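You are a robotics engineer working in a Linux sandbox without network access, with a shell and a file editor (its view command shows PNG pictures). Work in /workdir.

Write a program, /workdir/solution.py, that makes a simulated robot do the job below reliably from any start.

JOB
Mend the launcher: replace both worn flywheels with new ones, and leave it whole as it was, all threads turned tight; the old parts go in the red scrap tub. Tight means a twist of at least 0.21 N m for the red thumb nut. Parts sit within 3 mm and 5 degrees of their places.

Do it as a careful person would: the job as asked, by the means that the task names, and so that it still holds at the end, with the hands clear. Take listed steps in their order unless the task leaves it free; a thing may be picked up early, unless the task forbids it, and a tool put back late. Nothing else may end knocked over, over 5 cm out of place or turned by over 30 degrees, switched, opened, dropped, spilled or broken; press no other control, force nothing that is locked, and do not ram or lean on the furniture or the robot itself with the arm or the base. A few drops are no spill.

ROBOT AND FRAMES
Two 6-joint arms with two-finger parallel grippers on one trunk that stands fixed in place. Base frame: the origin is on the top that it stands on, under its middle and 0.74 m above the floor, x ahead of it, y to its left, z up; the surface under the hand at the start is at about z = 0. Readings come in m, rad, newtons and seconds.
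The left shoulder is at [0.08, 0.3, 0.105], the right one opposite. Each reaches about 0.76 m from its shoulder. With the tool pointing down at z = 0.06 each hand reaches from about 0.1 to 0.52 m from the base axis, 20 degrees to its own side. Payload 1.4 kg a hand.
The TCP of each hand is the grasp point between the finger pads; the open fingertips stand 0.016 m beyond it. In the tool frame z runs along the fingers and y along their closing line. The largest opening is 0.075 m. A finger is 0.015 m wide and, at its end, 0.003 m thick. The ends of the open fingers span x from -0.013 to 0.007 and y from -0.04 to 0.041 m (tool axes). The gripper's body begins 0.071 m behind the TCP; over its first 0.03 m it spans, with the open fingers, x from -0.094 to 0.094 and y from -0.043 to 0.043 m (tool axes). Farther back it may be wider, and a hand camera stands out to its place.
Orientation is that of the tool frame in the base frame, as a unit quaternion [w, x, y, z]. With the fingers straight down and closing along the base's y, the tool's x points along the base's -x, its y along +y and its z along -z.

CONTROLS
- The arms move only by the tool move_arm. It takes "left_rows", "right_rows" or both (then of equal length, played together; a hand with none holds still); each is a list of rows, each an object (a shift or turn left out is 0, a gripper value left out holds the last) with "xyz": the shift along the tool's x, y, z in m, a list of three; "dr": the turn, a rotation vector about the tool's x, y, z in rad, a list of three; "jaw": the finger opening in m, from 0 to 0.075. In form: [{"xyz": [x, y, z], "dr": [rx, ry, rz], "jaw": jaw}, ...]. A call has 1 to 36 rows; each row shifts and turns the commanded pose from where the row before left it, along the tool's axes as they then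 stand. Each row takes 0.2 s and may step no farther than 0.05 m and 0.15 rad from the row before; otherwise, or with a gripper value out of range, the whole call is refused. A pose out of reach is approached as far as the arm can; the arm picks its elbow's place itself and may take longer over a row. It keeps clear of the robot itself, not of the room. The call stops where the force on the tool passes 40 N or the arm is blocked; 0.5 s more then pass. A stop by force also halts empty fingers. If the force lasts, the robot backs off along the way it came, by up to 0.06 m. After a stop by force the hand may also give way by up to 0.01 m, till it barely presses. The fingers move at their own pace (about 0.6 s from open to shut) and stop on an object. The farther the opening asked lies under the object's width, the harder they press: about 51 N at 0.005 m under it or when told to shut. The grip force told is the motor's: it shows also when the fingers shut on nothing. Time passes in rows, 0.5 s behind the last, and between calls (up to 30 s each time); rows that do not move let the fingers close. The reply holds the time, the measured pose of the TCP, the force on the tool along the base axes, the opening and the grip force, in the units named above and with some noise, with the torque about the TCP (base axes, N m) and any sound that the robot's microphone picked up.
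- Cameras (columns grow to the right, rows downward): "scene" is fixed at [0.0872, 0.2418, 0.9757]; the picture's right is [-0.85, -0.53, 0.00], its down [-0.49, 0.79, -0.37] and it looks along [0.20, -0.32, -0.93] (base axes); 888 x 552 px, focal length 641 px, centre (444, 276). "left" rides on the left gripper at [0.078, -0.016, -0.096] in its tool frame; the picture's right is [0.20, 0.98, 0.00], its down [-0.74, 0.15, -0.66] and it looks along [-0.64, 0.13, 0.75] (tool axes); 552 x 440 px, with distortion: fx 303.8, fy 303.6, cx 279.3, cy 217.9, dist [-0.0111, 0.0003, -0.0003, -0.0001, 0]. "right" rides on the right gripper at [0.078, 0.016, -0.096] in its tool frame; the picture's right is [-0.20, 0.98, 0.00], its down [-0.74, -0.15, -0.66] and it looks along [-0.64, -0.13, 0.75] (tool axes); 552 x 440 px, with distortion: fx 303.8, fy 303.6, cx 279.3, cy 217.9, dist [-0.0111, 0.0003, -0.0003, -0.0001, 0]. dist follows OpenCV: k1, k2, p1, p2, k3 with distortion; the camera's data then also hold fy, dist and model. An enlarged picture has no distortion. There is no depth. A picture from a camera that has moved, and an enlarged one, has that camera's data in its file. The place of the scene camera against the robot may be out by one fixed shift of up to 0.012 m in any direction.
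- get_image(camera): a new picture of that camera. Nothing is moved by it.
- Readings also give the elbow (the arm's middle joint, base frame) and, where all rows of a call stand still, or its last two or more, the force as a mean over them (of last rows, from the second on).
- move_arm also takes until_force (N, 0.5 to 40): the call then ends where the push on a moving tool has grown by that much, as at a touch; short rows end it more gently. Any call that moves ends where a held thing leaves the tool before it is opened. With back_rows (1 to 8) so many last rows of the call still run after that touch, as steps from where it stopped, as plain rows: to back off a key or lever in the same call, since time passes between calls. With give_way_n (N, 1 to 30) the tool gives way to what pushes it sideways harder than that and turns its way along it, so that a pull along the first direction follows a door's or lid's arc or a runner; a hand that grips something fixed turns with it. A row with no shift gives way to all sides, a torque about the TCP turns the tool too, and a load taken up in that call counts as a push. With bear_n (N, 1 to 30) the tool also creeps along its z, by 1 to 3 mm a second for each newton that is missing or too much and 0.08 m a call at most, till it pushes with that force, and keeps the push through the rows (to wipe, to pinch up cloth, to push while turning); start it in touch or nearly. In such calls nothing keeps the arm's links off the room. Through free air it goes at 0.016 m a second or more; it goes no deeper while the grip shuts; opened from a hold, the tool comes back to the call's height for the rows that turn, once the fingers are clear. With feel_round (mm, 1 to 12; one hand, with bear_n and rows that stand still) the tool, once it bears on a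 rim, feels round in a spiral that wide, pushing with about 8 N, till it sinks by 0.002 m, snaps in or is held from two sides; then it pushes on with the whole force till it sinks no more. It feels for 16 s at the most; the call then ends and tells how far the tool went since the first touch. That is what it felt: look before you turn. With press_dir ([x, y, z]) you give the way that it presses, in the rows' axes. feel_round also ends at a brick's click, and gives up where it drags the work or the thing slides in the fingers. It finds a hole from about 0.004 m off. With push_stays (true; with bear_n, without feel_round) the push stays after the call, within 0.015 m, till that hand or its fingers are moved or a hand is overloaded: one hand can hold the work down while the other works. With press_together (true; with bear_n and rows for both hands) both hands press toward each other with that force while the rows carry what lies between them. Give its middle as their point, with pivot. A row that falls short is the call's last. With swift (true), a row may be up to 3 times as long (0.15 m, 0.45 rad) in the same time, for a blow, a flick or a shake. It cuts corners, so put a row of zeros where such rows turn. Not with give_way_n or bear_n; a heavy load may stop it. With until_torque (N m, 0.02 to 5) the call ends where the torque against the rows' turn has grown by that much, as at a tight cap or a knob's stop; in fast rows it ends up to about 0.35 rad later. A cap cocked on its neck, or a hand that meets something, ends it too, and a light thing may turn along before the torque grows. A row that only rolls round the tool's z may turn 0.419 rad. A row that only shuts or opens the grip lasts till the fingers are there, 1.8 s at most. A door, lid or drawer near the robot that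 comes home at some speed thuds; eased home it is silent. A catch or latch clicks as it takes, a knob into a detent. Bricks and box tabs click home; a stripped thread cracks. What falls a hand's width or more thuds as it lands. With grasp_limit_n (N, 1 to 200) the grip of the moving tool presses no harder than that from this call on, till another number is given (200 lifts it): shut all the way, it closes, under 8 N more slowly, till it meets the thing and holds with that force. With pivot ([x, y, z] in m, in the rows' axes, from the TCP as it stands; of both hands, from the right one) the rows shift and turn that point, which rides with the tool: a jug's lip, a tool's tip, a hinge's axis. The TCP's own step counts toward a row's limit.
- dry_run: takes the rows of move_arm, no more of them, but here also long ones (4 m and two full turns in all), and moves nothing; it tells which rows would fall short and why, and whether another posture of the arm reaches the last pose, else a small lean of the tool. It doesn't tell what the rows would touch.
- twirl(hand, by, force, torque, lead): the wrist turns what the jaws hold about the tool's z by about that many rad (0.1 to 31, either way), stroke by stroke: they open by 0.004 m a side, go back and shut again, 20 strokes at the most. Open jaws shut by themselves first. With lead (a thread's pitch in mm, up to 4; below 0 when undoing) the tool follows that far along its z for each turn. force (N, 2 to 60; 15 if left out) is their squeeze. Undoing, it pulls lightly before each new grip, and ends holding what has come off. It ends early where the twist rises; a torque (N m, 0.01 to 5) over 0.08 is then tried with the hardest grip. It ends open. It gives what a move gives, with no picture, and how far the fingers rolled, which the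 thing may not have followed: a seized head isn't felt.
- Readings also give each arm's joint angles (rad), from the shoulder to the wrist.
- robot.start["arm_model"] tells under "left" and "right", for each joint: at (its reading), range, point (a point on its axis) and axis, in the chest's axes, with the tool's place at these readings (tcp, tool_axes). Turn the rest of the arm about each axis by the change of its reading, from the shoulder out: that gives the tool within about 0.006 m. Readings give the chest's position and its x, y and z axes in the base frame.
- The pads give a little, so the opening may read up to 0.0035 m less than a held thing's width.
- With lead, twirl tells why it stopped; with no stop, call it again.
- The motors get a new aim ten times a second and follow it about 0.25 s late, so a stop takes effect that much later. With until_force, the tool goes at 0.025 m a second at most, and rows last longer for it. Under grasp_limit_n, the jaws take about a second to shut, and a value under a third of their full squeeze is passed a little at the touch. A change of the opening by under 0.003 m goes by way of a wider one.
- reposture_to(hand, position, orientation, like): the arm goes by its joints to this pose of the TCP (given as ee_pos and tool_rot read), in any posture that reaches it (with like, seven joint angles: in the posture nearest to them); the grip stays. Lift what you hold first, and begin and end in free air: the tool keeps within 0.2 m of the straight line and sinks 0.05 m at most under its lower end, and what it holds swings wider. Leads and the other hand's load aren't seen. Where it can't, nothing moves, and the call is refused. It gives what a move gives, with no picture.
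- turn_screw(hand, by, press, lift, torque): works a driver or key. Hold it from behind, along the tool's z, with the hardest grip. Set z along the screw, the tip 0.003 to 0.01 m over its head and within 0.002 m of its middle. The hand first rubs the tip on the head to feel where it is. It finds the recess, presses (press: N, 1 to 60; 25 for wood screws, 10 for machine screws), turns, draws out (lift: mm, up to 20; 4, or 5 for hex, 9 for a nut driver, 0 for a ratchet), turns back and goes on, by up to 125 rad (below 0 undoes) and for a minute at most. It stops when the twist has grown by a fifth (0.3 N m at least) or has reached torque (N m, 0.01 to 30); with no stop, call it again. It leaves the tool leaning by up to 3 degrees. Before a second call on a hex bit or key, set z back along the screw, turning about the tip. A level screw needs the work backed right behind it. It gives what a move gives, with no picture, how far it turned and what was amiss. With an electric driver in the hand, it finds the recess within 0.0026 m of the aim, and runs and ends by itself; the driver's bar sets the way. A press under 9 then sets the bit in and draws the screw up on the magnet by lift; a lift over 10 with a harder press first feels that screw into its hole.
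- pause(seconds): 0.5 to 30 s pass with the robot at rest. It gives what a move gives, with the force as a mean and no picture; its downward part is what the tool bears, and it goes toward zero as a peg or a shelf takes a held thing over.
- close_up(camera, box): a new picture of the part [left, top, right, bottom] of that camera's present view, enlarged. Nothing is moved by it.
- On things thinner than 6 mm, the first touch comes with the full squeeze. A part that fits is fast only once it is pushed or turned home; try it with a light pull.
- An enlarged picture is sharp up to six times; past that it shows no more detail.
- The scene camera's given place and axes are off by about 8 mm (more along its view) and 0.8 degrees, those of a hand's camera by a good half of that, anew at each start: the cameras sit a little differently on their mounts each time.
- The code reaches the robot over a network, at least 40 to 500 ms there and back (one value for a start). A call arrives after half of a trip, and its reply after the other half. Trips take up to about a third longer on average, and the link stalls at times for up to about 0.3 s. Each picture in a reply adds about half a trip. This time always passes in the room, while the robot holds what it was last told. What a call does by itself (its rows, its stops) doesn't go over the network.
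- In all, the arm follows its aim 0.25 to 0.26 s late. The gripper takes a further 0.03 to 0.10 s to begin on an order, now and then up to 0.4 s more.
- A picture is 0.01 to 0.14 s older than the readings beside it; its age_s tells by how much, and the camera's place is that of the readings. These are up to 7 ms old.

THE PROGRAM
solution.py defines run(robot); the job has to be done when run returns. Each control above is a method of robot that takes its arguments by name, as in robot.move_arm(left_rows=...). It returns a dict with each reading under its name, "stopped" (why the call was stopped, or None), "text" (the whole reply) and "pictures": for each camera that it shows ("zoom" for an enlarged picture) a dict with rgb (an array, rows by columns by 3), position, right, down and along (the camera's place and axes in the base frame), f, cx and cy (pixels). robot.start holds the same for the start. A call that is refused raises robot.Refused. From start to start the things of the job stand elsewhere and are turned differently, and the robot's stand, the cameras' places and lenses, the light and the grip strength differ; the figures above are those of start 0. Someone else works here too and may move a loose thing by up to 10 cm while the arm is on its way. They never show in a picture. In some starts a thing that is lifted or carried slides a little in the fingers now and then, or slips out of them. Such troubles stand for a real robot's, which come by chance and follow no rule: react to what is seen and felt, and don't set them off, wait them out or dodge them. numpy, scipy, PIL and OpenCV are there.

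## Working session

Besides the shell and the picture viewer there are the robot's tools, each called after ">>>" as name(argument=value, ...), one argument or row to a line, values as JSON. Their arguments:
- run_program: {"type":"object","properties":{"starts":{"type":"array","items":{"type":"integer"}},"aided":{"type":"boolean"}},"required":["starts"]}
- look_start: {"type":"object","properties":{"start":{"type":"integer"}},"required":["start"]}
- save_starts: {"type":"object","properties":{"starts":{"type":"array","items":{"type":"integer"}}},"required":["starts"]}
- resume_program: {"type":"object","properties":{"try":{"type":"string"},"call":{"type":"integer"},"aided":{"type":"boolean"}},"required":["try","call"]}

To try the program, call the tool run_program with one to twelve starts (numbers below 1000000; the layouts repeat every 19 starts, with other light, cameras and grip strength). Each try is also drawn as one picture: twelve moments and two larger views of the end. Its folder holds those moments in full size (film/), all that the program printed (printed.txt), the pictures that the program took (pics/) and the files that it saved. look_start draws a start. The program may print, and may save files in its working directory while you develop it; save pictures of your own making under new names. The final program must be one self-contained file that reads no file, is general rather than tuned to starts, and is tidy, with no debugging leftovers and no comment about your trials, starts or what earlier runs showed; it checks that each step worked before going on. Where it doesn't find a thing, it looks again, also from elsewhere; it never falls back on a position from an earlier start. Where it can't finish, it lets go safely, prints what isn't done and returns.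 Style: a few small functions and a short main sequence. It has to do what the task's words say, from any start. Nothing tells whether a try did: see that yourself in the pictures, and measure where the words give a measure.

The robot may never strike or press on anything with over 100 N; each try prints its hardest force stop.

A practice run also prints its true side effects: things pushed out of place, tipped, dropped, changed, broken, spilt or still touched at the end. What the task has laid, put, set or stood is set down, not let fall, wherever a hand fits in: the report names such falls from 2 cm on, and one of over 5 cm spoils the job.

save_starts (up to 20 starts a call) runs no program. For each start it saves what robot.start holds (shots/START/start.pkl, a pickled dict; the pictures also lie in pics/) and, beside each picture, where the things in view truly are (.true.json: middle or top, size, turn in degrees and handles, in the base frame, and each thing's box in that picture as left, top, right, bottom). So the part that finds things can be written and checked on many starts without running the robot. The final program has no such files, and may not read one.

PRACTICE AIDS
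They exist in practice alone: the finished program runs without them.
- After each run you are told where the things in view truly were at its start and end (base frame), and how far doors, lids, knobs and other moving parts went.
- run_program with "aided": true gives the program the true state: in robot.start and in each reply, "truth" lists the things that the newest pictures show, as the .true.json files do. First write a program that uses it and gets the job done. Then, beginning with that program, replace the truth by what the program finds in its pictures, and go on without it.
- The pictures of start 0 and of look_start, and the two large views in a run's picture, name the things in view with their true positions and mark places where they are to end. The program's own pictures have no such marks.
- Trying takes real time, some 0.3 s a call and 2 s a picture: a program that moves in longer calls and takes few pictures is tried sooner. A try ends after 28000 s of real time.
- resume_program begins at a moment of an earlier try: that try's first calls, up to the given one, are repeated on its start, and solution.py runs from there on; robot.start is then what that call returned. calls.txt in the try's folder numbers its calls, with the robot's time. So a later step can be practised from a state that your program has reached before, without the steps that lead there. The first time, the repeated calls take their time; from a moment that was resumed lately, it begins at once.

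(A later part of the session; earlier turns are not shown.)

View /tmp/a.png

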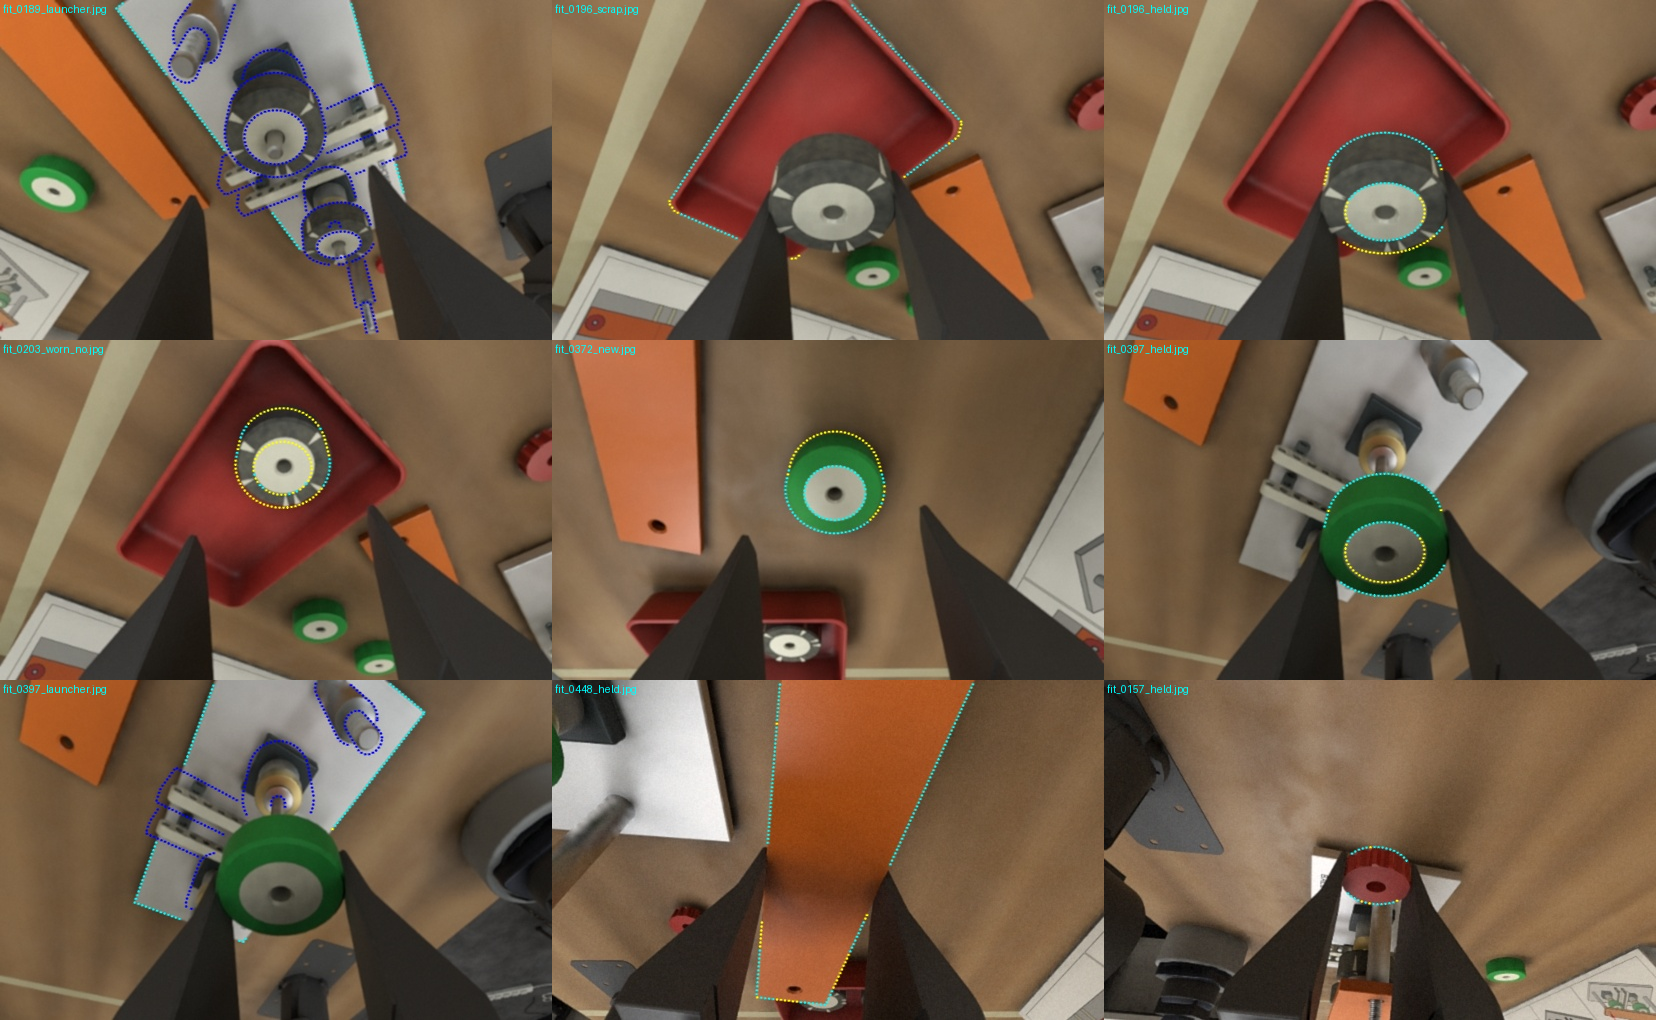

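```bash
cd /workdir && wc -l src/*.py && cat src/a_geometry.py src/b_things.py src/c_vision.py
```

```text
  145 src/a_geometry.py
   85 src/b_things.py
  195 src/c_vision.py
  142 src/d_hand.py
  199 src/e_bench.py
   97 src/f_plan.py
  113 src/g_moves.py
  173 src/h_handling.py
   89 src/i_job.py
 1238 total
"""Mend the launcher: nuts and guard off, worn wheels to the tub, new wheels on, guard and nuts back.

Poses are 4x4 matrices in the base frame; lengths are in m, angles in rad.
"""
from collections import namedtuple

import cv2
import numpy as np
from scipy.spatial.transform import Rotation

UP = np.array([0.0, 0.0, 1.0])


class Trouble(Exception):
    """A step did not work, and may be tried again."""


class GiveUp(Exception):
    """The job cannot be finished."""


# ---------------------------------------------------------------- poses

def pose(place=(0, 0, 0), turn=(0, 0, 0)):
    """The pose(s) with this place and rotation vector."""
    place, turn = np.broadcast_arrays(np.asarray(place, float), np.asarray(turn, float))
    T = np.tile(np.eye(4), place.shape[:-1] + (1, 1))
    T[..., :3, :3] = Rotation.from_rotvec(turn.reshape(-1, 3).copy()).as_matrix().reshape(turn.shape + (3,))
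    T[..., :3, 3] = place
    return T


def framed(place, axes):
    return pose(place, Rotation.from_matrix(np.transpose(axes)).as_rotvec())


def twist(T):
    """Place and rotation vector of a pose as one 6-vector."""
    return np.r_[T[:3, 3], Rotation.from_matrix(T[:3, :3]).as_rotvec()]


def inv(T):
    return np.linalg.inv(T)


def turned(by):
    """The pose(s) turned about the vertical."""
    return pose(turn=np.multiply.outer(by, UP))


def rotate(T, v):
    return np.einsum("...ij,...j->...i", T[..., :3, :3], v)


def apply(T, points):
    return rotate(T, points) + T[..., :3, 3]


def adjoint(T):
    """Carries a small twist from the frame T to the frame that T is given in."""
    R = T[:3, :3]
    return np.block([[R, np.cross(T[:3, 3], R.T).T], [np.zeros((3, 3)), R]])


def about(point, turn):
    return pose(point, turn) @ pose(-np.asarray(point))


def raised(T, height):
    return pose(np.multiply.outer(height, UP)) @ T


def heading(T):
    return np.arctan2(T[..., 1, 0], T[..., 0, 0])


def upright(T):
    return pose(T[..., :3, 3]) @ turned(heading(T))


def apart(A, B):
    """The level distance between two poses."""
    return np.linalg.norm(A[..., :2, 3] - B[..., :2, 3], axis=-1)


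def spread(*sigmas):
    return np.diag(np.square(sigmas))


def angle(axis, u, v):
    """The turn about a unit axis that takes u toward v."""
    return np.arctan2(np.cross(u, v) @ axis, np.sum(u * v, -1) - (u @ axis) * (v @ axis))


def between(A, B, step, swing):
    """Evenly spaced poses after A up to B."""
    d = twist(inv(A) @ B)
    n = int(np.ceil(max(np.linalg.norm(d[:3]) / step, np.linalg.norm(d[3:]) / swing, 1e-6)))
    parts = np.outer(np.arange(1, n + 1) / n, d)
    return A @ pose(parts[:, :3], parts[:, 3:])


# ---------------------------------------------------------------- arm kinematics

class Arm:
    """Base turn, three parallel hinges and two wrist joints whose axes cross."""
    JOINTS = [0, 1, 3, 4, 5, 6]
    MARGIN = np.array([0.05, 0.05, 0.05, 0.06, 0.1, 0.08])
    LEAST_BEND = 0.55

    def __init__(self, start, side):
        model, chest = start["arm_model"][side], np.array(start["chest position"])
        self.at, limits, points, axes = (np.array(model[k])[self.JOINTS] for k in ("at", "range", "point", "axis"))
        self.low, self.high = limits[:, 0] + self.MARGIN, limits[:, 1] - self.MARGIN
        self.low[2] = self.LEAST_BEND
        self.points, self.axes = points + chest, axes / np.linalg.norm(axes, axis=1)[:, None]
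        self.tool = framed(model["tcp"] + chest, model["tool_axes"])
        self.wrist = self.points[5] + self.axes[5] * ((self.points[4] - self.points[5]) @ self.axes[5])

    def turn(self, joint, by):
        return about(self.points[joint], np.multiply.outer(by, self.axes[joint]))

    def forward(self, q):
        T = self.tool
        for joint in reversed(range(6)):
            T = self.turn(joint, q[..., joint] - self.at[joint]) @ T
        return T

    def inverse(self, T):
        """Joint angles for the tool pose(s) T, elbow up; the elbow is straight where T is too far."""
        (base, shoulder, elbow, hinge), (up, across, _, _, sway, roll) = self.points[:4], self.axes
        G = T @ inv(self.tool)
        q0 = angle(up, np.cross(across, UP), apply(G, self.wrist) - base)
        G = self.turn(0, -q0) @ G
        aim = rotate(G, roll)
        lean = np.arcsin(np.clip(aim @ across, -1, 1)) - np.arcsin(roll @ across)
        q4 = lean * np.sign(np.cross(sway, roll) @ across)
        pitch = angle(across, rotate(self.turn(4, q4), roll), aim)
        q5 = angle(roll, across, rotate(self.turn(4, -q4) @ self.turn(1, -pitch) @ G, across))
        span = apply(G, self.wrist) + rotate(self.turn(1, pitch), hinge - self.wrist) - shoulder
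        upper, fore = elbow - shoulder, hinge - elbow
        bend = (np.sum(span ** 2, -1) - upper @ upper - fore @ fore) / (2 * np.linalg.norm(upper) * np.linalg.norm(fore))
        q2 = np.arccos(np.clip(bend, -1, 1)) - angle(across, upper, fore)
        q1 = angle(across, apply(self.turn(2, q2), hinge) - shoulder, span)
        return self.at + np.stack([q0, q1, q2, pitch - q1 - q2, q4, q5], -1)


# ---------------------------------------------------------------- shapes

# A convex piece, with the colours inside and outside its outline; one without colours only hides others.
Part = namedtuple("Part", "points inside outside weight", defaults=("", "", 1.0))
# Seen from above: half length, half width, corner radius and height of the outline, and bands of
# (colours, from, to) by their distance from that outline, below 0 inside it.
Pattern = namedtuple("Pattern", "length width corner height bands")
# Width between the pads, height of their touch, its distance beyond the TCP, and the way from the pin's top to the seat.
Grip = namedtuple("Grip", "width height depth entry")
Kind = namedtuple("Kind", "name parts pattern grip", defaults=(None,))


def block(length, width, low, high, x=0.0, y=0.0):
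    return np.array([[x + i * length, y + j * width, z] for i in (-1, 1) for j in (-1, 1) for z in (low, high)])


def drum(radius, low, high, x=0.0):
    a = np.linspace(0, 2 * np.pi, 60, endpoint=False)
    return np.vstack([np.c_[x + radius * np.cos(a), radius * np.sin(a), np.full(60, z)] for z in (low, high)])


def flywheel(name, tyre, around):
    parts = [Part(drum(0.016, 0.02, 0.02), "light", tyre),
             Part(np.vstack([drum(0.026, 0.001, 0.019), drum(0.025, 0, 0.02)]), tyre, around)]
    bands = [(tyre, -0.009, -0.001), ("light", -0.021, -0.012), (around, 0.01, 0.018)]
    return Kind(name, parts, Pattern(0.026, 0.026, 0.026, 0.02, bands), Grip(0.052, 0.012, 0.008, 0.034))


STUD, SHAFT = 0.11, 0.051
STUD_TOP, SHAFT_TOP = 0.124, 0.093
PITCH, THREAD = 0.00125, 0.0075

NEW = flywheel("new flywheel", "green", "wood light dark red")
WORN = flywheel("worn flywheel", "dark", "wood light red")
NUT = Kind("thumb nut", [Part(drum(0.01465, 0.0043, 0.0139), "red", "orange wood light dark", 0.3)],
           Pattern(0.015, 0.015, 0.015, 0.011, [("red", -0.01, -0.002), ("orange wood light dark", 0.007, 0.013)]),
           Grip(0.03, 0.011, 0.01, 0.016))
GUARD = Kind("guard", [Part(block(0.1278, 0.0258, 0.0002, 0.0078), "orange", "wood light")],
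             Pattern(0.128, 0.026, 0, 0.006, [("orange red", -0.026, -0.003), ("wood light dark", 0.006, 0.016)]),
             Grip(0.052, 0.005, 0.0125, 0.024))
TUB = Kind("scrap tub", [Part(np.vstack([block(0.08, 0.044, 0.035, 0.035), block(0.074, 0.05, 0.035, 0.035),
                                         block(0.074, 0.044, 0, 0)]), "red", "wood", 0.3)],
           Pattern(0.08, 0.05, 0.01, 0.02, [("red", -0.016, -0.002), ("wood light dark", 0.014, 0.026)]))
TUB_WALLS = [block(0.08, 0.003, 0, 0.035, y=y) for y in (-0.047, 0.047)] + \
            [block(0.003, 0.05, 0, 0.035, x=x) for x in (-0.077, 0.077)]
LAUNCHER = Kind("launcher",
                [Part(drum(0.004, 0.1, STUD_TOP, x)) for x in (-STUD, STUD)] +
                [Part(drum(0.008, 0.012, 0.1, x)) for x in (-STUD, STUD)] +
                [Part(drum(0.004, 0.059, SHAFT_TOP, x)) for x in (-SHAFT, SHAFT)] +
                [Part(drum(0.021, 0.012, 0.058, x)) for x in (-SHAFT, SHAFT)] +
                [Part(block(0.005, 0.064, 0.012, 0.048, x)) for x in (-0.013, 0.013)] +
                [Part(block(0.1296, 0.0594, 0.012, 0.012), "light", "wood")],
                Pattern(0.13, 0.06, 0, 0.012, [("light", -0.018, -0.002), ("wood", 0.008, 0.018)]))

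# The edges of both fingers that the left hand's camera sees, with the jaws shut (tool frame).
FINGER_EDGES = np.array([
    [[5.91, -21.58, -46.04], [5.57, -7.82, -12.4], [5.57, -2.81, 15.58], [2.29, -0.83, 18.31],
     [-10.19, 0.13, 10.66], [-59.26, -2.94, -45.61]],
    [[-48.69, 1.78, -33.37], [-7.26, -0.43, 13.91], [4.31, 0.01, 15.35], [5.69, 2.38, 15.34],
     [5.94, 7.07, -12.46], [6.25, 19.63, -43.32]]]) / 1000


def underside(kind):
    length, width = kind.pattern[:2]
    if length == width:
        return drum(width, 0, 0)[:60:2]
    return np.array([[x, y, 0] for x in np.linspace(-length, length, 27) for y in (-width, 0, width)])


def finger_edges(side, opening):
    edges = FINGER_EDGES + np.multiply.outer([[-opening / 2], [opening / 2]], [0, 1, 0])
    return edges if side == "left" else edges[::-1, ::-1] * [1, -1, 1]


def hand_points(opening):
    """Points on the fingers and under the gripper's body (tool frame)."""
    points = [[x, y, -0.066] for x in np.linspace(-0.094, 0.094, 13) for y in np.linspace(-0.055, 0.055, 7)]
    for z in (0.016, 0.008, 0.0, -0.01, -0.02, -0.032, -0.046):
        back = np.interp(z, [-0.046, 0.016], [-0.059, -0.007])
        thick = np.interp(z, [-0.046, -0.012, 0.016], [0.022, 0.008, 0.003])
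        points += [[x, side * (opening / 2 + y), z] for x in np.linspace(back, 0.006, int(2.5 - back / 0.01))
                   for y in (0, thick) for side in (-1, 1)]
    return np.array(points)


# ---------------------------------------------------------------- pictures

Fit = namedtuple("Fit", "pose weight good shown")
UPPER_ROWS = 200


def wood_colour(pictures):
    """The table's colour as one camera shows it."""
    rgb = np.concatenate([p["rgb"][:UPPER_ROWS:4, ::4].reshape(-1, 3) for p in pictures]) + 1.0
    warm, yellow = np.log(rgb[:, :2] / rgb[:, 1:]).T
    return np.median(rgb[(abs(warm - 0.28) < 0.2) & (abs(yellow - 0.38) < 0.18)], 0)


def sample(image, pixels):
    pixels = pixels.astype(np.float32)
    return cv2.remap(image, pixels[..., 0], pixels[..., 1], cv2.INTER_LINEAR)


def across(pixels, normals, offsets):
    """Rows of pixels along the normals of an edge."""
    return pixels[:, None] + offsets[..., None] * normals[:, None]


class View:
    """A picture sorted into colours, with its lens. Points are given in the camera's frame."""

    def __init__(self, picture, wood):
        self.focal = np.array([picture["f"], picture.get("fy", picture["f"])])
        self.centre = np.array([picture["cx"], picture["cy"]]) - 0.5
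        self.dist = picture.get("dist", np.zeros(5))
        self.image = picture["rgb"].astype(np.float32)
        r, g, b = cv2.split(cv2.GaussianBlur(self.image, (0, 0), 0.7) * np.float32([130, 95, 62] / wood) + 5)
        warm, yellow, self.brightness = np.log(r / g), np.log(g / b), np.log(r + g + b)
        tint, plain = warm + yellow, (abs(warm - 0.15) < 0.35) & (abs(yellow - 0.25) < 0.37)
        self.colours = {
            "orange": (warm > 0.36) & (tint > 1) & (yellow > 0.55 * warm),
            "red": (warm > 0.55) & (yellow <= 0.55 * warm) & (yellow > -0.05),
            "green": (warm < -0.25) & (yellow > 0.3),
            "wood": plain & (tint >= 0.41) & (tint <= 1) & (r > 62),
            "light": plain & (tint < 0.41) & (g > 82),
        }
        self.colours["dark"] = (warm < 0.55) & ~np.any(list(self.colours.values()), 0)
        self.hidden = np.zeros(r.shape, np.uint8)

    def mask(self, colours, hidden):
        return (np.any([self.colours[name] for name in colours.split()], 0) & (hidden == 0)).astype(np.float32)

    def pixels(self, points):
        x, y = np.moveaxis(points[..., :2] / np.maximum(points[..., 2:], 0.002), -1, 0)
        (k1, k2, p1, p2, k3), rr = self.dist, np.minimum(x * x + y * y, 3)
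        k = 1 + rr * (k1 + rr * (k2 + rr * k3))
        bent = [x * k + 2 * p1 * x * y + p2 * (rr + 2 * x * x), y * k + p1 * (rr + 2 * y * y) + 2 * p2 * x * y]
        return np.clip(np.stack(bent, -1) * self.focal + self.centre, -9000, 9000)

    def cover(self, hidden, points, margin=3):
        """Marks what a convex piece hides."""
        if (points[:, 2] > 0.01).any():
            hull = cv2.convexHull(self.pixels(points).astype(np.int32))
            cv2.fillConvexPoly(hidden, hull, 1)
            cv2.polylines(hidden, [hull], True, 1, 2 * margin + 1)

    def cover_fingers(self, fingers):
        for finger in fingers:
            edge = self.pixels(finger)
            (left, top), (right, low) = edge[0] + [-60, 60], edge[-1] + 60
            shape = np.vstack([edge, [[right, low], [right, 999], [left, 999], [left, top]]]).astype(np.int32)
            cv2.fillPoly(self.hidden, [shape], 1)
            cv2.polylines(self.hidden, [shape], True, 1, 5)
        self.hidden[int(self.centre[1] + 0.38 * self.focal[1]):] = 1

    def outline(self, points, hidden):
        """Points, pixels and outward normals along the visible outline of a convex piece."""
        points = points[points[:, 2] > 0.01]
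        if len(points) < 3:
            return np.zeros((0, 3)), np.zeros((0, 2)), np.zeros((0, 2))
        rays = points / points[:, 2:]
        order = cv2.convexHull(np.float32(1000 * rays[:, :2]), returnPoints=False)[:, 0]
        order = np.r_[order, order[0]]
        sides = np.diff(rays[order, :2], axis=0)
        lengths = np.linalg.norm(sides, axis=1) + 1e-12
        run = np.r_[0, np.cumsum(lengths)]
        marks = np.arange(2, run[-1] * self.focal[0], 4) / self.focal[0]
        side = np.searchsorted(run, marks) - 1
        x, y, nearness = (np.interp(marks, run, v[order]) for v in (rays[:, 0], rays[:, 1], 1 / points[:, 2]))
        edge = np.c_[x, y, np.ones_like(x)] / nearness[:, None]
        pixels, normals = self.pixels(edge), (sides[:, ::-1] * [1, -1] / lengths[:, None])[side]
        shown = ((pixels > 3) & (pixels < np.array(hidden.shape[::-1]) - 4)).all(1)
        shown[shown] = hidden[tuple(pixels[shown].astype(int).T[::-1])] == 0
        return edge[shown], pixels[shown], normals[shown]

    def sharpen(self, pixels, normals):
        """Moves pixels along their normals to the middle of the change of colour there."""
        for _ in range(2):
            colours = sample(self.image, across(pixels, normals, np.arange(-3, 3.1, 0.5)))
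            inner, outer = colours[:, :2].mean(1, keepdims=True), colours[:, -2:].mean(1, keepdims=True)
            share = ((colours - outer) * (inner - outer)).sum(2) / (((inner - outer) ** 2).sum(2) + 1e-6)
            pixels = pixels + normals * np.clip(6.5 * (np.clip(share, -0.2, 1.2).mean(1) - 0.5), -1.5, 1.5)[:, None]
        return pixels

    def borders(self, part, pixels, normals, reach):
        """Where the part's inside colour meets its outside colour near each pixel, and whether it does."""
        offsets, n = np.arange(-reach - 4.0, reach + 5), 2 * reach + 1
        inner, outer = (sample(self.mask(colours, self.hidden), across(pixels, normals, offsets))
                        for colours in (part.inside, part.outside))
        score = sum(inner[:, k:k + n] for k in (0, 1, 2)) * sum(outer[:, k:k + n] for k in (6, 7, 8)) / 9
        best = (score + 0.1 * (inner[:, 3:3 + n] + outer[:, 5:5 + n]) - 0.3 * abs(offsets[4:-4]) / (reach + 3)).argmax(1)
        return self.sharpen(pixels + (best - reach)[:, None] * normals, normals), score[range(len(best)), best] > 0.6

    def align(self, T, prior, doubt, points, pixels, normals, weights, reach):
        """Robust least squares for the pose T that lays points on edges; doubt is the prior's covariance."""
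        firm = inv(doubt)
        for step in range(6):
            seen = apply(T, points)
            miss = ((self.pixels(seen) - pixels) * normals).sum(1)
            slope = normals * self.focal / seen[:, 2:]
            slope = np.c_[slope, -(slope * seen[:, :2]).sum(1) / seen[:, 2]] @ T[:3, :3]
            J, scale = np.c_[slope, np.cross(points, slope)], max(0.6, reach / (3 + step))
            weighted = J.T * weights / (1 + (miss / scale) ** 2) ** 2 / max(1, scale) ** 2
            change = -np.linalg.solve(weighted @ J + firm, weighted @ miss + firm @ twist(inv(prior) @ T))
            T = T @ pose(change[:3], change[3:])
        return T, weighted @ J, int((abs(miss) < 1.2).sum())

    def fit(self, parts, prior, doubt, start=None, reaches=(20, 10, 5, 3)):
        """Fits the outlines of a thing's parts, upper ones first, to the picture."""
        result = Fit(prior if start is None else start, np.zeros((6, 6)), 0, 0)
        for reach in reaches:
            T, hidden, matches, shown = result.pose, self.hidden.copy(), [], 0
            for part in parts:
                edge, pixels, normals = self.outline(apply(T, part.points), hidden)
                self.cover(hidden, apply(T, part.points))
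                if part.inside and len(edge):
                    pixels, found = self.borders(part, pixels, normals, reach)
                    matches.append([v[found] for v in (apply(inv(T), edge), pixels, normals,
                                                       np.full(len(edge), part.weight))])
                    shown += len(edge)
            if not matches:
                return result._replace(good=0, shown=0)
            result = Fit(*self.align(T, prior, doubt, *map(np.concatenate, zip(*matches)), reach), shown)
        return result

    def fit_mount(self, given, fingers):
        """The camera's true pose in the tool frame, from where it sees the fingers."""
        def edge_points(T):
            ends = zip(fingers[:, :-1].reshape(-1, 3), fingers[:, 1:].reshape(-1, 3))
            points, normals = [], []
            for a, b in ends:
                dx, dy = self.pixels(apply(T, b)) - self.pixels(apply(T, a))
                n = int(np.clip(np.hypot(dx, dy) / 4, 2, 12))
                points += list(np.linspace(a, b, n + 2)[1:-1])
                normals += [np.array([dy, -dx]) / np.hypot(dx, dy)] * n
            return np.array(points), np.array(normals)

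        def contrast(pixels, step):
            return sample(self.brightness, pixels + step) - sample(self.brightness, pixels - step)

        prior = inv(given)
        points, normals = edge_points(prior)
        shifts = np.mgrid[-9:9.1:0.6, -9:9.1:0.6, -15:15.1:1.2].reshape(3, -1).T / 1000
        score = np.clip(contrast(self.pixels(apply(prior, points) + shifts[:, None]), 2 * normals), -0.5, 0.5).mean(1)
        T = pose(shifts[score.argmax()]) @ prior
        doubt = adjoint(given) @ spread(0.003, 0.003, 0.005, 0.005, 0.005, 0.005) @ adjoint(given).T
        for reach in (4, 3, 2):
            pixels, offsets = self.pixels(apply(T, points)), np.arange(-reach, reach + 0.1, 0.5)
            steps = contrast(across(pixels, normals, offsets), 1.5 * normals[:, None])
            pixels, found = self.sharpen(pixels + offsets[steps.argmax(1), None] * normals, normals), steps.max(1) > 0.15
            T, _, _ = self.align(T, prior, doubt, points[found], pixels[found], normals[found], 8.0, reach)
        return inv(T)

    def from_above(self, camera, cells, colours, hidden):
        """At each of a level grid of cells: 1 where it shows these colours, -1 where others, 0 where unseen."""
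        offsets = cells - camera[:3, 3]
        steep = np.linalg.norm(offsets[..., :2], axis=-1) < -2.4 * offsets[..., 2]
        signs = 2 * self.mask(colours, hidden) - (hidden == 0)
        return sample(signs, self.pixels(offsets @ camera[:3, :3])) * steep

    def spot(self, camera, pattern, base, cells, wanted):
        """Score and place of the best match of a pattern that stands at height base on one of the wanted cells."""
        cell = cells[1, 0, 0] - cells[0, 0, 0]
        maps = [self.from_above(camera, cells + (base + pattern.height) * UP, colours, self.hidden)
                for colours, _, _ in pattern.bands]
        half = int((pattern.length + 0.03) / cell)
        grid, best = np.moveaxis(np.mgrid[-half:half + 1, -half:half + 1] * cell, 0, -1), (0.0, None)
        if (maps[0] > 0.5).sum() < 10:
            return best
        for yaw in [0] if pattern.length == pattern.width else np.radians(range(0, 180, 5)):
            beyond = abs(grid @ turned(yaw)[:2, :2]) - [pattern.length, pattern.width] + pattern.corner
            distance = np.linalg.norm(np.maximum(beyond, 0), axis=-1) + np.minimum(beyond.max(-1), 0) - pattern.corner
            kernels = [(distance >= low) & (distance <= high) for _, low, high in pattern.bands]
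            scores = [cv2.filter2D(m, -1, k / k.sum(), borderType=cv2.BORDER_CONSTANT) for m, k in zip(maps, kernels)]
            score = (np.min(scores, 0) + np.mean(scores, 0)) / 2 * wanted
            if score.max() > best[0]:
                best = score.max(), pose(cells.reshape(-1, 3)[score.argmax()] + base * UP, yaw * UP)
        return best
```

```bash
cd /workdir && cat src/d_hand.py src/e_bench.py
```

```text
# ---------------------------------------------------------------- hands

def camera_pose(picture):
    return framed(picture["position"], [picture["right"], picture["down"], picture["along"]])


def pointing_down(place, yaw=0.0, tilt=0.0):
    """A tool pose with the fingers down and tilted forward about their closing line."""
    return pose(place) @ turned(yaw) @ pose(turn=[0, np.pi - tilt, 0])


class Hand:
    """An arm with its gripper and camera. It is given true poses, and allows for the errors of its readings."""
    LEANS = np.array(sorted(np.arange(-0.6, 1.2, 0.02), key=abs))

    def __init__(self, robot, side):
        self.robot, self.side, self.arm = robot, side, Arm(robot.start, side)
        self.outward = 1 if side == "left" else -1
        self.errors = np.zeros(9)  # six joint offsets and a shift of the base
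        self.sent = self.wood = None
        self.load = self.hold = None  # what it holds, and the tool's pose in that thing's frame
        self.take(robot.start)
        self.mount = inv(self.arm.forward(self.q)) @ camera_pose(robot.start["pictures"][side])

    def take(self, reply):
        w, *xyz = reply[self.side + "_tool_rot"]
        self.q = self.arm.inverse(pose(reply[self.side + "_ee_pos"], Rotation.from_quat([*xyz, w]).as_rotvec()))
        self.opening, self.twist, self.text = reply[self.side + "_width"], reply[self.side + "_moment"][2], reply["text"]

    def at(self, q, errors=None):
        errors = self.errors if errors is None else errors
        return pose(errors[6:]) @ self.arm.forward(q + errors[:6])

    @property
    def tool(self):
        return self.at(self.q)

    def joints(self, T):
        return self.arm.inverse(pose(-self.errors[6:]) @ T) - self.errors[:6]

    def slack(self, T):
        """How far the pose(s) T keep the joints from their limits; below 0 is out of reach."""
        q = self.joints(T)
        return np.minimum(q - self.arm.low, self.arm.high - q).min(-1)

    def polar(self, T):
        x, y = np.moveaxis(T[..., :2, 3] - self.arm.points[0, :2], -1, 0)
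        return np.hypot(x, y), np.arctan2(y, x)

    def station(self, radius, azimuth, height, roll=0.0, tilt=0.0):
        """A tool pose given about the arm's base."""
        place = self.arm.points[0] * [1, 1, 0] + [radius * np.cos(azimuth), radius * np.sin(azimuth), height]
        return pointing_down(place, azimuth + roll, tilt)

    def leaned(self, T):
        """The pose(s) T, leaned about the TCP as little as it takes to reach them."""
        axis = rotate(turned(self.polar(T)[1]), [0, -1, 0])
        options = about(T[..., None, :3, 3], self.LEANS[:, None] * axis[..., None, :]) @ T[..., None, :, :]
        best = np.minimum(self.slack(options), 0).argmax(-1)
        return np.take_along_axis(options, best[..., None, None, None], -3)[..., 0, :, :]

    def play(self, *steps, afresh=False, swing=0.14, **options):
        """Goes through poses; a number sets the jaws. Afresh, the way counts from where the tool really is."""
        if afresh or self.sent is None:
            self.sent = self.arm.forward(self.q)
        rows = []
        for step in steps:
            if np.isscalar(step):
                rows.append({"jaw": float(step)})
                continue
            for T in between(self.sent, self.arm.forward(self.joints(step)), 0.045, swing):
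                change, self.sent = twist(inv(self.sent) @ T).tolist(), T
                rows.append({"xyz": change[:3], "dr": change[3:]})
        for first in range(0, len(rows), 36):
            reply = self.robot.move_arm(**{self.side + "_rows": rows[first:first + 36]}, **options)
            self.take(reply)
            if reply["stopped"] or "out of reach" in reply["text"]:
                self.sent = None
            if reply["stopped"]:
                raise Trouble(f"the {self.side} hand was stopped ({reply['stopped']})")

    def miss(self, T):
        """The shift and turn, in the base axes, that the tool lacks to T."""
        return np.r_[T[:3, 3] - self.tool[:3, 3], twist(T @ inv(self.tool))[3:]]

    def settle(self, T, within):
        """Comes down on T till it is there; always from above, so that friction acts the same way."""
        for _ in range(5):
            self.play(raised(T, 0.008), raised(T, 0.004), T, afresh=True)
            miss = self.miss(T)
            if np.linalg.norm(miss[:2]) < within and abs(miss[2]) < 2 * within and max(abs(miss[3:])) < 12 * within:
                return
        if np.linalg.norm(miss[:3]) > 0.004:
            raise Trouble(f"the {self.side} hand does not get to its place")

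    def feel_for_hole(self):
        down = rotate(inv(self.tool), -UP).tolist()
        self.take(self.robot.move_arm(**{self.side + "_rows": [{}, {}]}, bear_n=6, feel_round=6, press_dir=down))
        self.sent = None

    def steady_twist(self):
        twists = [self.twist]
        for _ in range(2):
            self.take(self.robot.pause(seconds=0.5))
            twists.append(self.twist)
        return np.mean(twists)

    def shoot(self):
        return self.robot.get_image(camera=self.side)["pictures"][self.side], self.q, self.opening

    def get_to_know(self, shots):
        """Learns the camera's colours and how it sits on the gripper."""
        self.wood = wood_colour([picture for picture, _, _ in shots])
        mounts = [View(picture, self.wood).fit_mount(self.mount, finger_edges(self.side, opening))
                  for picture, _, opening in shots]
        change = np.median([twist(inv(self.mount) @ mount) for mount in mounts], 0)
        self.mount = self.mount @ pose(change[:3], change[3:])

    def view(self, shot=None):
        picture, q, opening = shot or self.shoot()
        view = View(picture, self.wood)
        view.hand, view.q = self, q
        view.cover_fingers(apply(inv(self.mount), finger_edges(self.side, opening)))
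        return view

    def holds(self, thing):
        return abs(self.opening - thing.kind.grip.width + 0.001) < 0.004

    def check_load(self, view):
        """Measures how the load lies in the fingers, and marks what it hides."""
        parts, T, A = self.load.kind.parts, inv(self.hold @ self.mount), adjoint(self.hold)
        if not self.holds(self.load):
            raise Trouble(f"the {self.load.name} slipped out of the fingers")
        fit = view.fit(parts, T, A @ spread(0.003, 0.0004, 0.003, 0.015, 0.06, 0.01) @ A.T, reaches=(30, 15, 8, 4, 3))
        if fit.good >= max(14, 0.4 * fit.shown):
            self.hold = inv(self.mount @ fit.pose)
        view.cover(view.hidden, apply(inv(self.hold @ self.mount), parts[-1].points), 5)

    def camera(self, view, errors=None):
        return self.at(view.q, errors) @ self.mount


# ---------------------------------------------------------------- what is known of the bench

CELL = 0.002
CELLS = np.stack(np.broadcast_arrays(*np.mgrid[-0.12:0.68:CELL, -0.8:0.8:CELL], 0.0), -1)
GAPS = np.arange(0, 0.0241, 0.004)


def cell_of(points):
    index = np.rint((points[..., :2] - CELLS[0, 0, :2]) / CELL).astype(np.int32)
    return np.clip(index, 0, np.int32(CELLS.shape[:2]) - 1)


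def footprint(points):
    mask = np.zeros(CELLS.shape[:2], np.uint8)
    return cv2.fillConvexPoly(mask, cv2.convexHull(cell_of(points)[:, ::-1].copy()), 1)


def grown(image, by):
    size = 2 * round(by / CELL) + 1
    return cv2.dilate(image, cv2.getStructuringElement(cv2.MORPH_ELLIPSE, (size, size)))


class Thing:
    """Its place is where it was last known, None while it is held. Its seat is its pose on the launcher or tub."""

    def __init__(self, kind, seat=None, on=None):
        self.kind, self.name, self.seat, self.on = kind, kind.name, seat, on
        self.place, self.lost = None, False


class Bench:
    """The things, the free table, and a Kalman filter of both hands' errors and the launcher's x, y and yaw."""
    HAND_DOUBT = [0.02, 0.015, 0.015, 0.05, 0.05, 0.05, 0.012, 0.012, 0.008]
    LOOK_NOISE = spread(0.001, 0.001, 0.001, 0.005, 0.005, 0.005)
    LOOSE = spread(0.02, 0.02, 0.001, 0.005, 0.005, 0.15)

    def __init__(self, robot):
        self.hands = [Hand(robot, "left"), Hand(robot, "right")]
        self.state, self.doubt = np.zeros(21), spread(*self.HAND_DOUBT, *self.HAND_DOUBT, 0.05, 0.05, 0.2)
        self.hands[0].errors, self.hands[1].errors = self.state[:9], self.state[9:18]
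        self.launcher, self.tub = Thing(LAUNCHER), Thing(TUB)
        self.guard = Thing(GUARD, pose([0, 0, 0.1]), self.launcher)
        self.nuts = [Thing(NUT, pose([x, 0, 0.108]), self.launcher) for x in (-STUD, STUD)]
        self.worn = [Thing(WORN, pose([x, 0, 0.059]), self.launcher) for x in (-SHAFT, SHAFT)]
        self.new = [Thing(NEW, wheel.seat) for wheel in self.worn]
        self.things = [*self.nuts, self.guard, *self.worn, *self.new, self.tub, self.launcher]
        self.bare = np.zeros(CELLS.shape[:2], bool)

    def set_place(self, thing, place):
        thing.place, thing.lost = place, False
        for rider in self.things:
            if rider.on is thing:
                self.set_place(rider, place @ rider.seat)

    def launcher_pushed(self, by=0.002):
        self.doubt[18:, 18:] += spread(by, by, 5 * by)

    def parts(self, thing):
        """The parts of a thing; the launcher's include whatever sits on it."""
        if thing is not self.launcher:
            return thing.kind.parts
        riders = [part._replace(points=apply(rider.seat, part.points), inside="" if rider.kind is WORN else part.inside)
                  for rider in self.things if rider.on is thing for part in rider.kind.parts]
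        return sorted(riders + LAUNCHER.parts, key=lambda part: -part.points[:, 2].mean())

    def expected(self, view, thing):
        """The thing's pose in the camera's frame, its slopes to the filter's state, and its covariance."""
        hand = view.hand

        def relative(state):
            place = pose([*state[18:20], 0], state[20] * UP) if thing is self.launcher else thing.place
            return inv(hand.camera(view, state[:9] if hand is self.hands[0] else state[9:18])) @ place

        T = relative(self.state)
        J = np.transpose([twist(inv(T) @ relative(self.state + step)) for step in 1e-5 * np.eye(21)]) / 1e-5
        A = adjoint(inv(hand.mount @ T))
        return T, J, J @ self.doubt @ J.T + A @ self.LOOK_NOISE @ A.T

    def spot(self, view, thing, near=None):
        """Score and place of the best match for a thing; a match close to the place near counts for more."""
        covered = self.guard.on is thing
        pattern, base = (GUARD.pattern, self.guard.seat[2, 3]) if covered else (thing.kind.pattern, 0.0)
        cells = CELLS[::2, ::2]
        wanted = np.ones(cells.shape[:2])
        if near is not None:
            wanted -= np.minimum(np.linalg.norm(cells - near[:3, 3] * [1, 1, 0], axis=-1), 0.3)
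        for twin in self.things:
            if twin is not thing and twin.kind is thing.kind and twin.place is not None and not twin.lost:
                wanted *= np.linalg.norm(cells[..., :2] - twin.place[:2, 3], axis=-1) > 1.5 * pattern.length
        score, place = view.spot(view.hand.camera(view), pattern, base, cells, wanted)
        if place is None:
            return 0.0, None
        flipped = near is not None and np.cos(heading(place) - heading(near)) < 0
        return score, raised(place, -base) @ turned(np.pi * flipped)

    def locate(self, view, thing):
        """Sets the thing's place from a picture, and tells how sure that is (m); None if it isn't seen."""
        camera, parts = view.hand.camera(view), self.parts(thing)
        T, _, doubt = self.expected(view, thing)
        score, spotted = self.spot(view, thing, camera @ T)
        starts = [T] + ([inv(camera) @ spotted] if score > 0.3 else [])
        fit = max((view.fit(parts, start, doubt + self.LOOSE) for start in starts), key=lambda fit: fit.good)
        if fit.good < (60 if thing is self.launcher else 14) or fit.good < 0.5 * fit.shown:
            return None
        if thing is self.launcher:
            after = self.learn(view, fit)
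        else:
            self.set_place(thing, upright(camera @ fit.pose))
            after = inv(inv(doubt + self.LOOSE) + 0.3 * fit.weight)
        arm = thing.kind.pattern.length - thing.kind.pattern.width
        return np.sqrt(after[0, 0] + after[1, 1] + after[5, 5] * arm ** 2)

    def learn(self, view, fit):
        """Updates the filter from a fit of the launcher; returns the covariance of where it was seen."""
        T, J, doubt = self.expected(view, self.launcher)
        miss, weight = twist(inv(T) @ fit.pose), 0.3 * fit.weight
        if miss @ weight @ np.linalg.solve(np.eye(6) + doubt @ weight, miss) > 40:
            self.launcher_pushed(max(0.003, np.linalg.norm(miss[:2]), abs(miss[5]) / 5))
            T, J, doubt = self.expected(view, self.launcher)
        fit, before = view.fit(self.parts(self.launcher), T, doubt, fit.pose, (4, 3)), self.state.copy()
        for _ in range(3):
            gain = self.doubt @ J.T @ inv(doubt)
            self.state[:] = before + gain @ (twist(inv(T) @ fit.pose) + J @ (self.state - before))
            T, J, doubt = self.expected(view, self.launcher)
        gain, after = self.doubt @ J.T @ inv(doubt), inv(inv(doubt) + 0.3 * fit.weight)
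        self.doubt -= gain @ (doubt - after) @ gain.T
        self.set_place(self.launcher, view.hand.camera(view) @ fit.pose)
        return after

    def find(self, views, thing):
        """Looks through pictures for a thing, wherever it is; tells whether it was found."""
        near = thing.place
        matches = sorted(((*self.spot(view, thing, near), view) for view in views), key=lambda match: -match[0])
        for score, place, view in matches:
            if score < 0.35:
                break
            thing.place = place
            if thing is self.launcher:
                self.state[18:] = *place[:2, 3], heading(place)
            if self.locate(view, thing):
                return True
        thing.place = near
        return False

    def off_seat(self, view, thing):
        """How far a thing stands off its seat on the launcher, just located in this picture; None if not seen."""
        above = [part._replace(points=apply(inv(thing.seat), part.points), inside="")
                 for part in self.parts(self.launcher) if part.points[:, 2].min() > thing.seat[2, 3] + 0.003
                 and abs(part.points[:, 0].mean() - thing.seat[0, 3]) > 0.01]
        T, sway = inv(view.hand.camera(view)) @ thing.place, 0.05 if thing.kind is GUARD else 0.003
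        doubt = spread(0.0005, 0.0005, 0.01, sway, sway, 0.003)
        fit = max((view.fit(above + thing.kind.parts, T, doubt, T @ pose(rise * UP)) for rise in (0, 0.012, 0.03)),
                  key=lambda fit: fit.good)
        if fit.good < 14 or fit.good < 0.5 * fit.shown:
            return None
        return apply(inv(T) @ fit.pose, underside(thing.kind))[:, 2].max()

    def note_table(self, view):
        """Marks where the picture shows bare table, and where something coloured that isn't known."""
        camera, hidden = view.hand.camera(view), view.hidden.copy()
        for thing in self.things:
            if thing.place is not None:
                view.cover(hidden, apply(inv(camera) @ thing.place, np.vstack([p.points for p in thing.kind.parts])), 8)
        self.bare |= view.from_above(camera, CELLS, "wood", hidden) > 0.9
        self.bare &= view.from_above(camera, CELLS, "green red orange", hidden) < 0.9

    def heights(self, without=None):
        """Maps of how high things stand within each of GAPS of a cell; the unknown counts as standing."""
        known, owned = np.full(CELLS.shape[:2], -1, np.float32), np.zeros(CELLS.shape[:2], np.uint8)
        for thing in self.things:
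            if thing.place is not None:
                for points in TUB_WALLS if thing is self.tub else [part.points for part in thing.kind.parts]:
                    points = apply(thing.place, points)
                    mask = footprint(points)
                    owned |= mask
                    if thing is not without:
                        known[mask > 0] = np.maximum(known[mask > 0], points[:, 2].max())
        free = cv2.morphologyEx(self.bare | grown(owned, 0.046), cv2.MORPH_CLOSE, np.ones((7, 7)))
        depth = CELL * cv2.distanceTransform(1 - free, cv2.DIST_L2, 5)
        known = np.where(free, known, np.minimum(0.03 + 2 * depth, 0.07))
        leaflets = cv2.morphologyEx(1 - free, cv2.MORPH_OPEN, np.ones((21, 61))) & (CELLS[..., 0] > 0.35)
        behind = CELL * np.cumsum(np.maximum.accumulate(leaflets), 0)
        known = np.maximum(known, np.where(behind > 0, np.minimum(0.02 + 2.3 * behind, 0.28), -1))
        robot = [drum(0.055, 0, 0.5)]
        for hand in self.hands:
            base = hand.arm.points[0] * [1, 1, 0]
            robot += [drum(0.045, 0, 0.16) + base, block(0.04, 0.1, 0, 0.06) + base]
        for points in robot:
            known = np.maximum(known, np.where(footprint(points), points[:, 2].max(), -1))
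        return np.array([grown(np.float32(known), gap) for gap in GAPS])


def tightness(heights, poses, points):
    """0 where points riding on each pose have ample room to their sides, up to 1 where they touch something."""
    points = points @ np.swapaxes(poses[..., :3, :3], -1, -2) + poses[..., None, :3, 3]
    i, j = np.moveaxis(cell_of(points), -1, 0)
    return np.mean([(points[..., 2] < height[i, j]).any(-1) for height in heights], 0)
```

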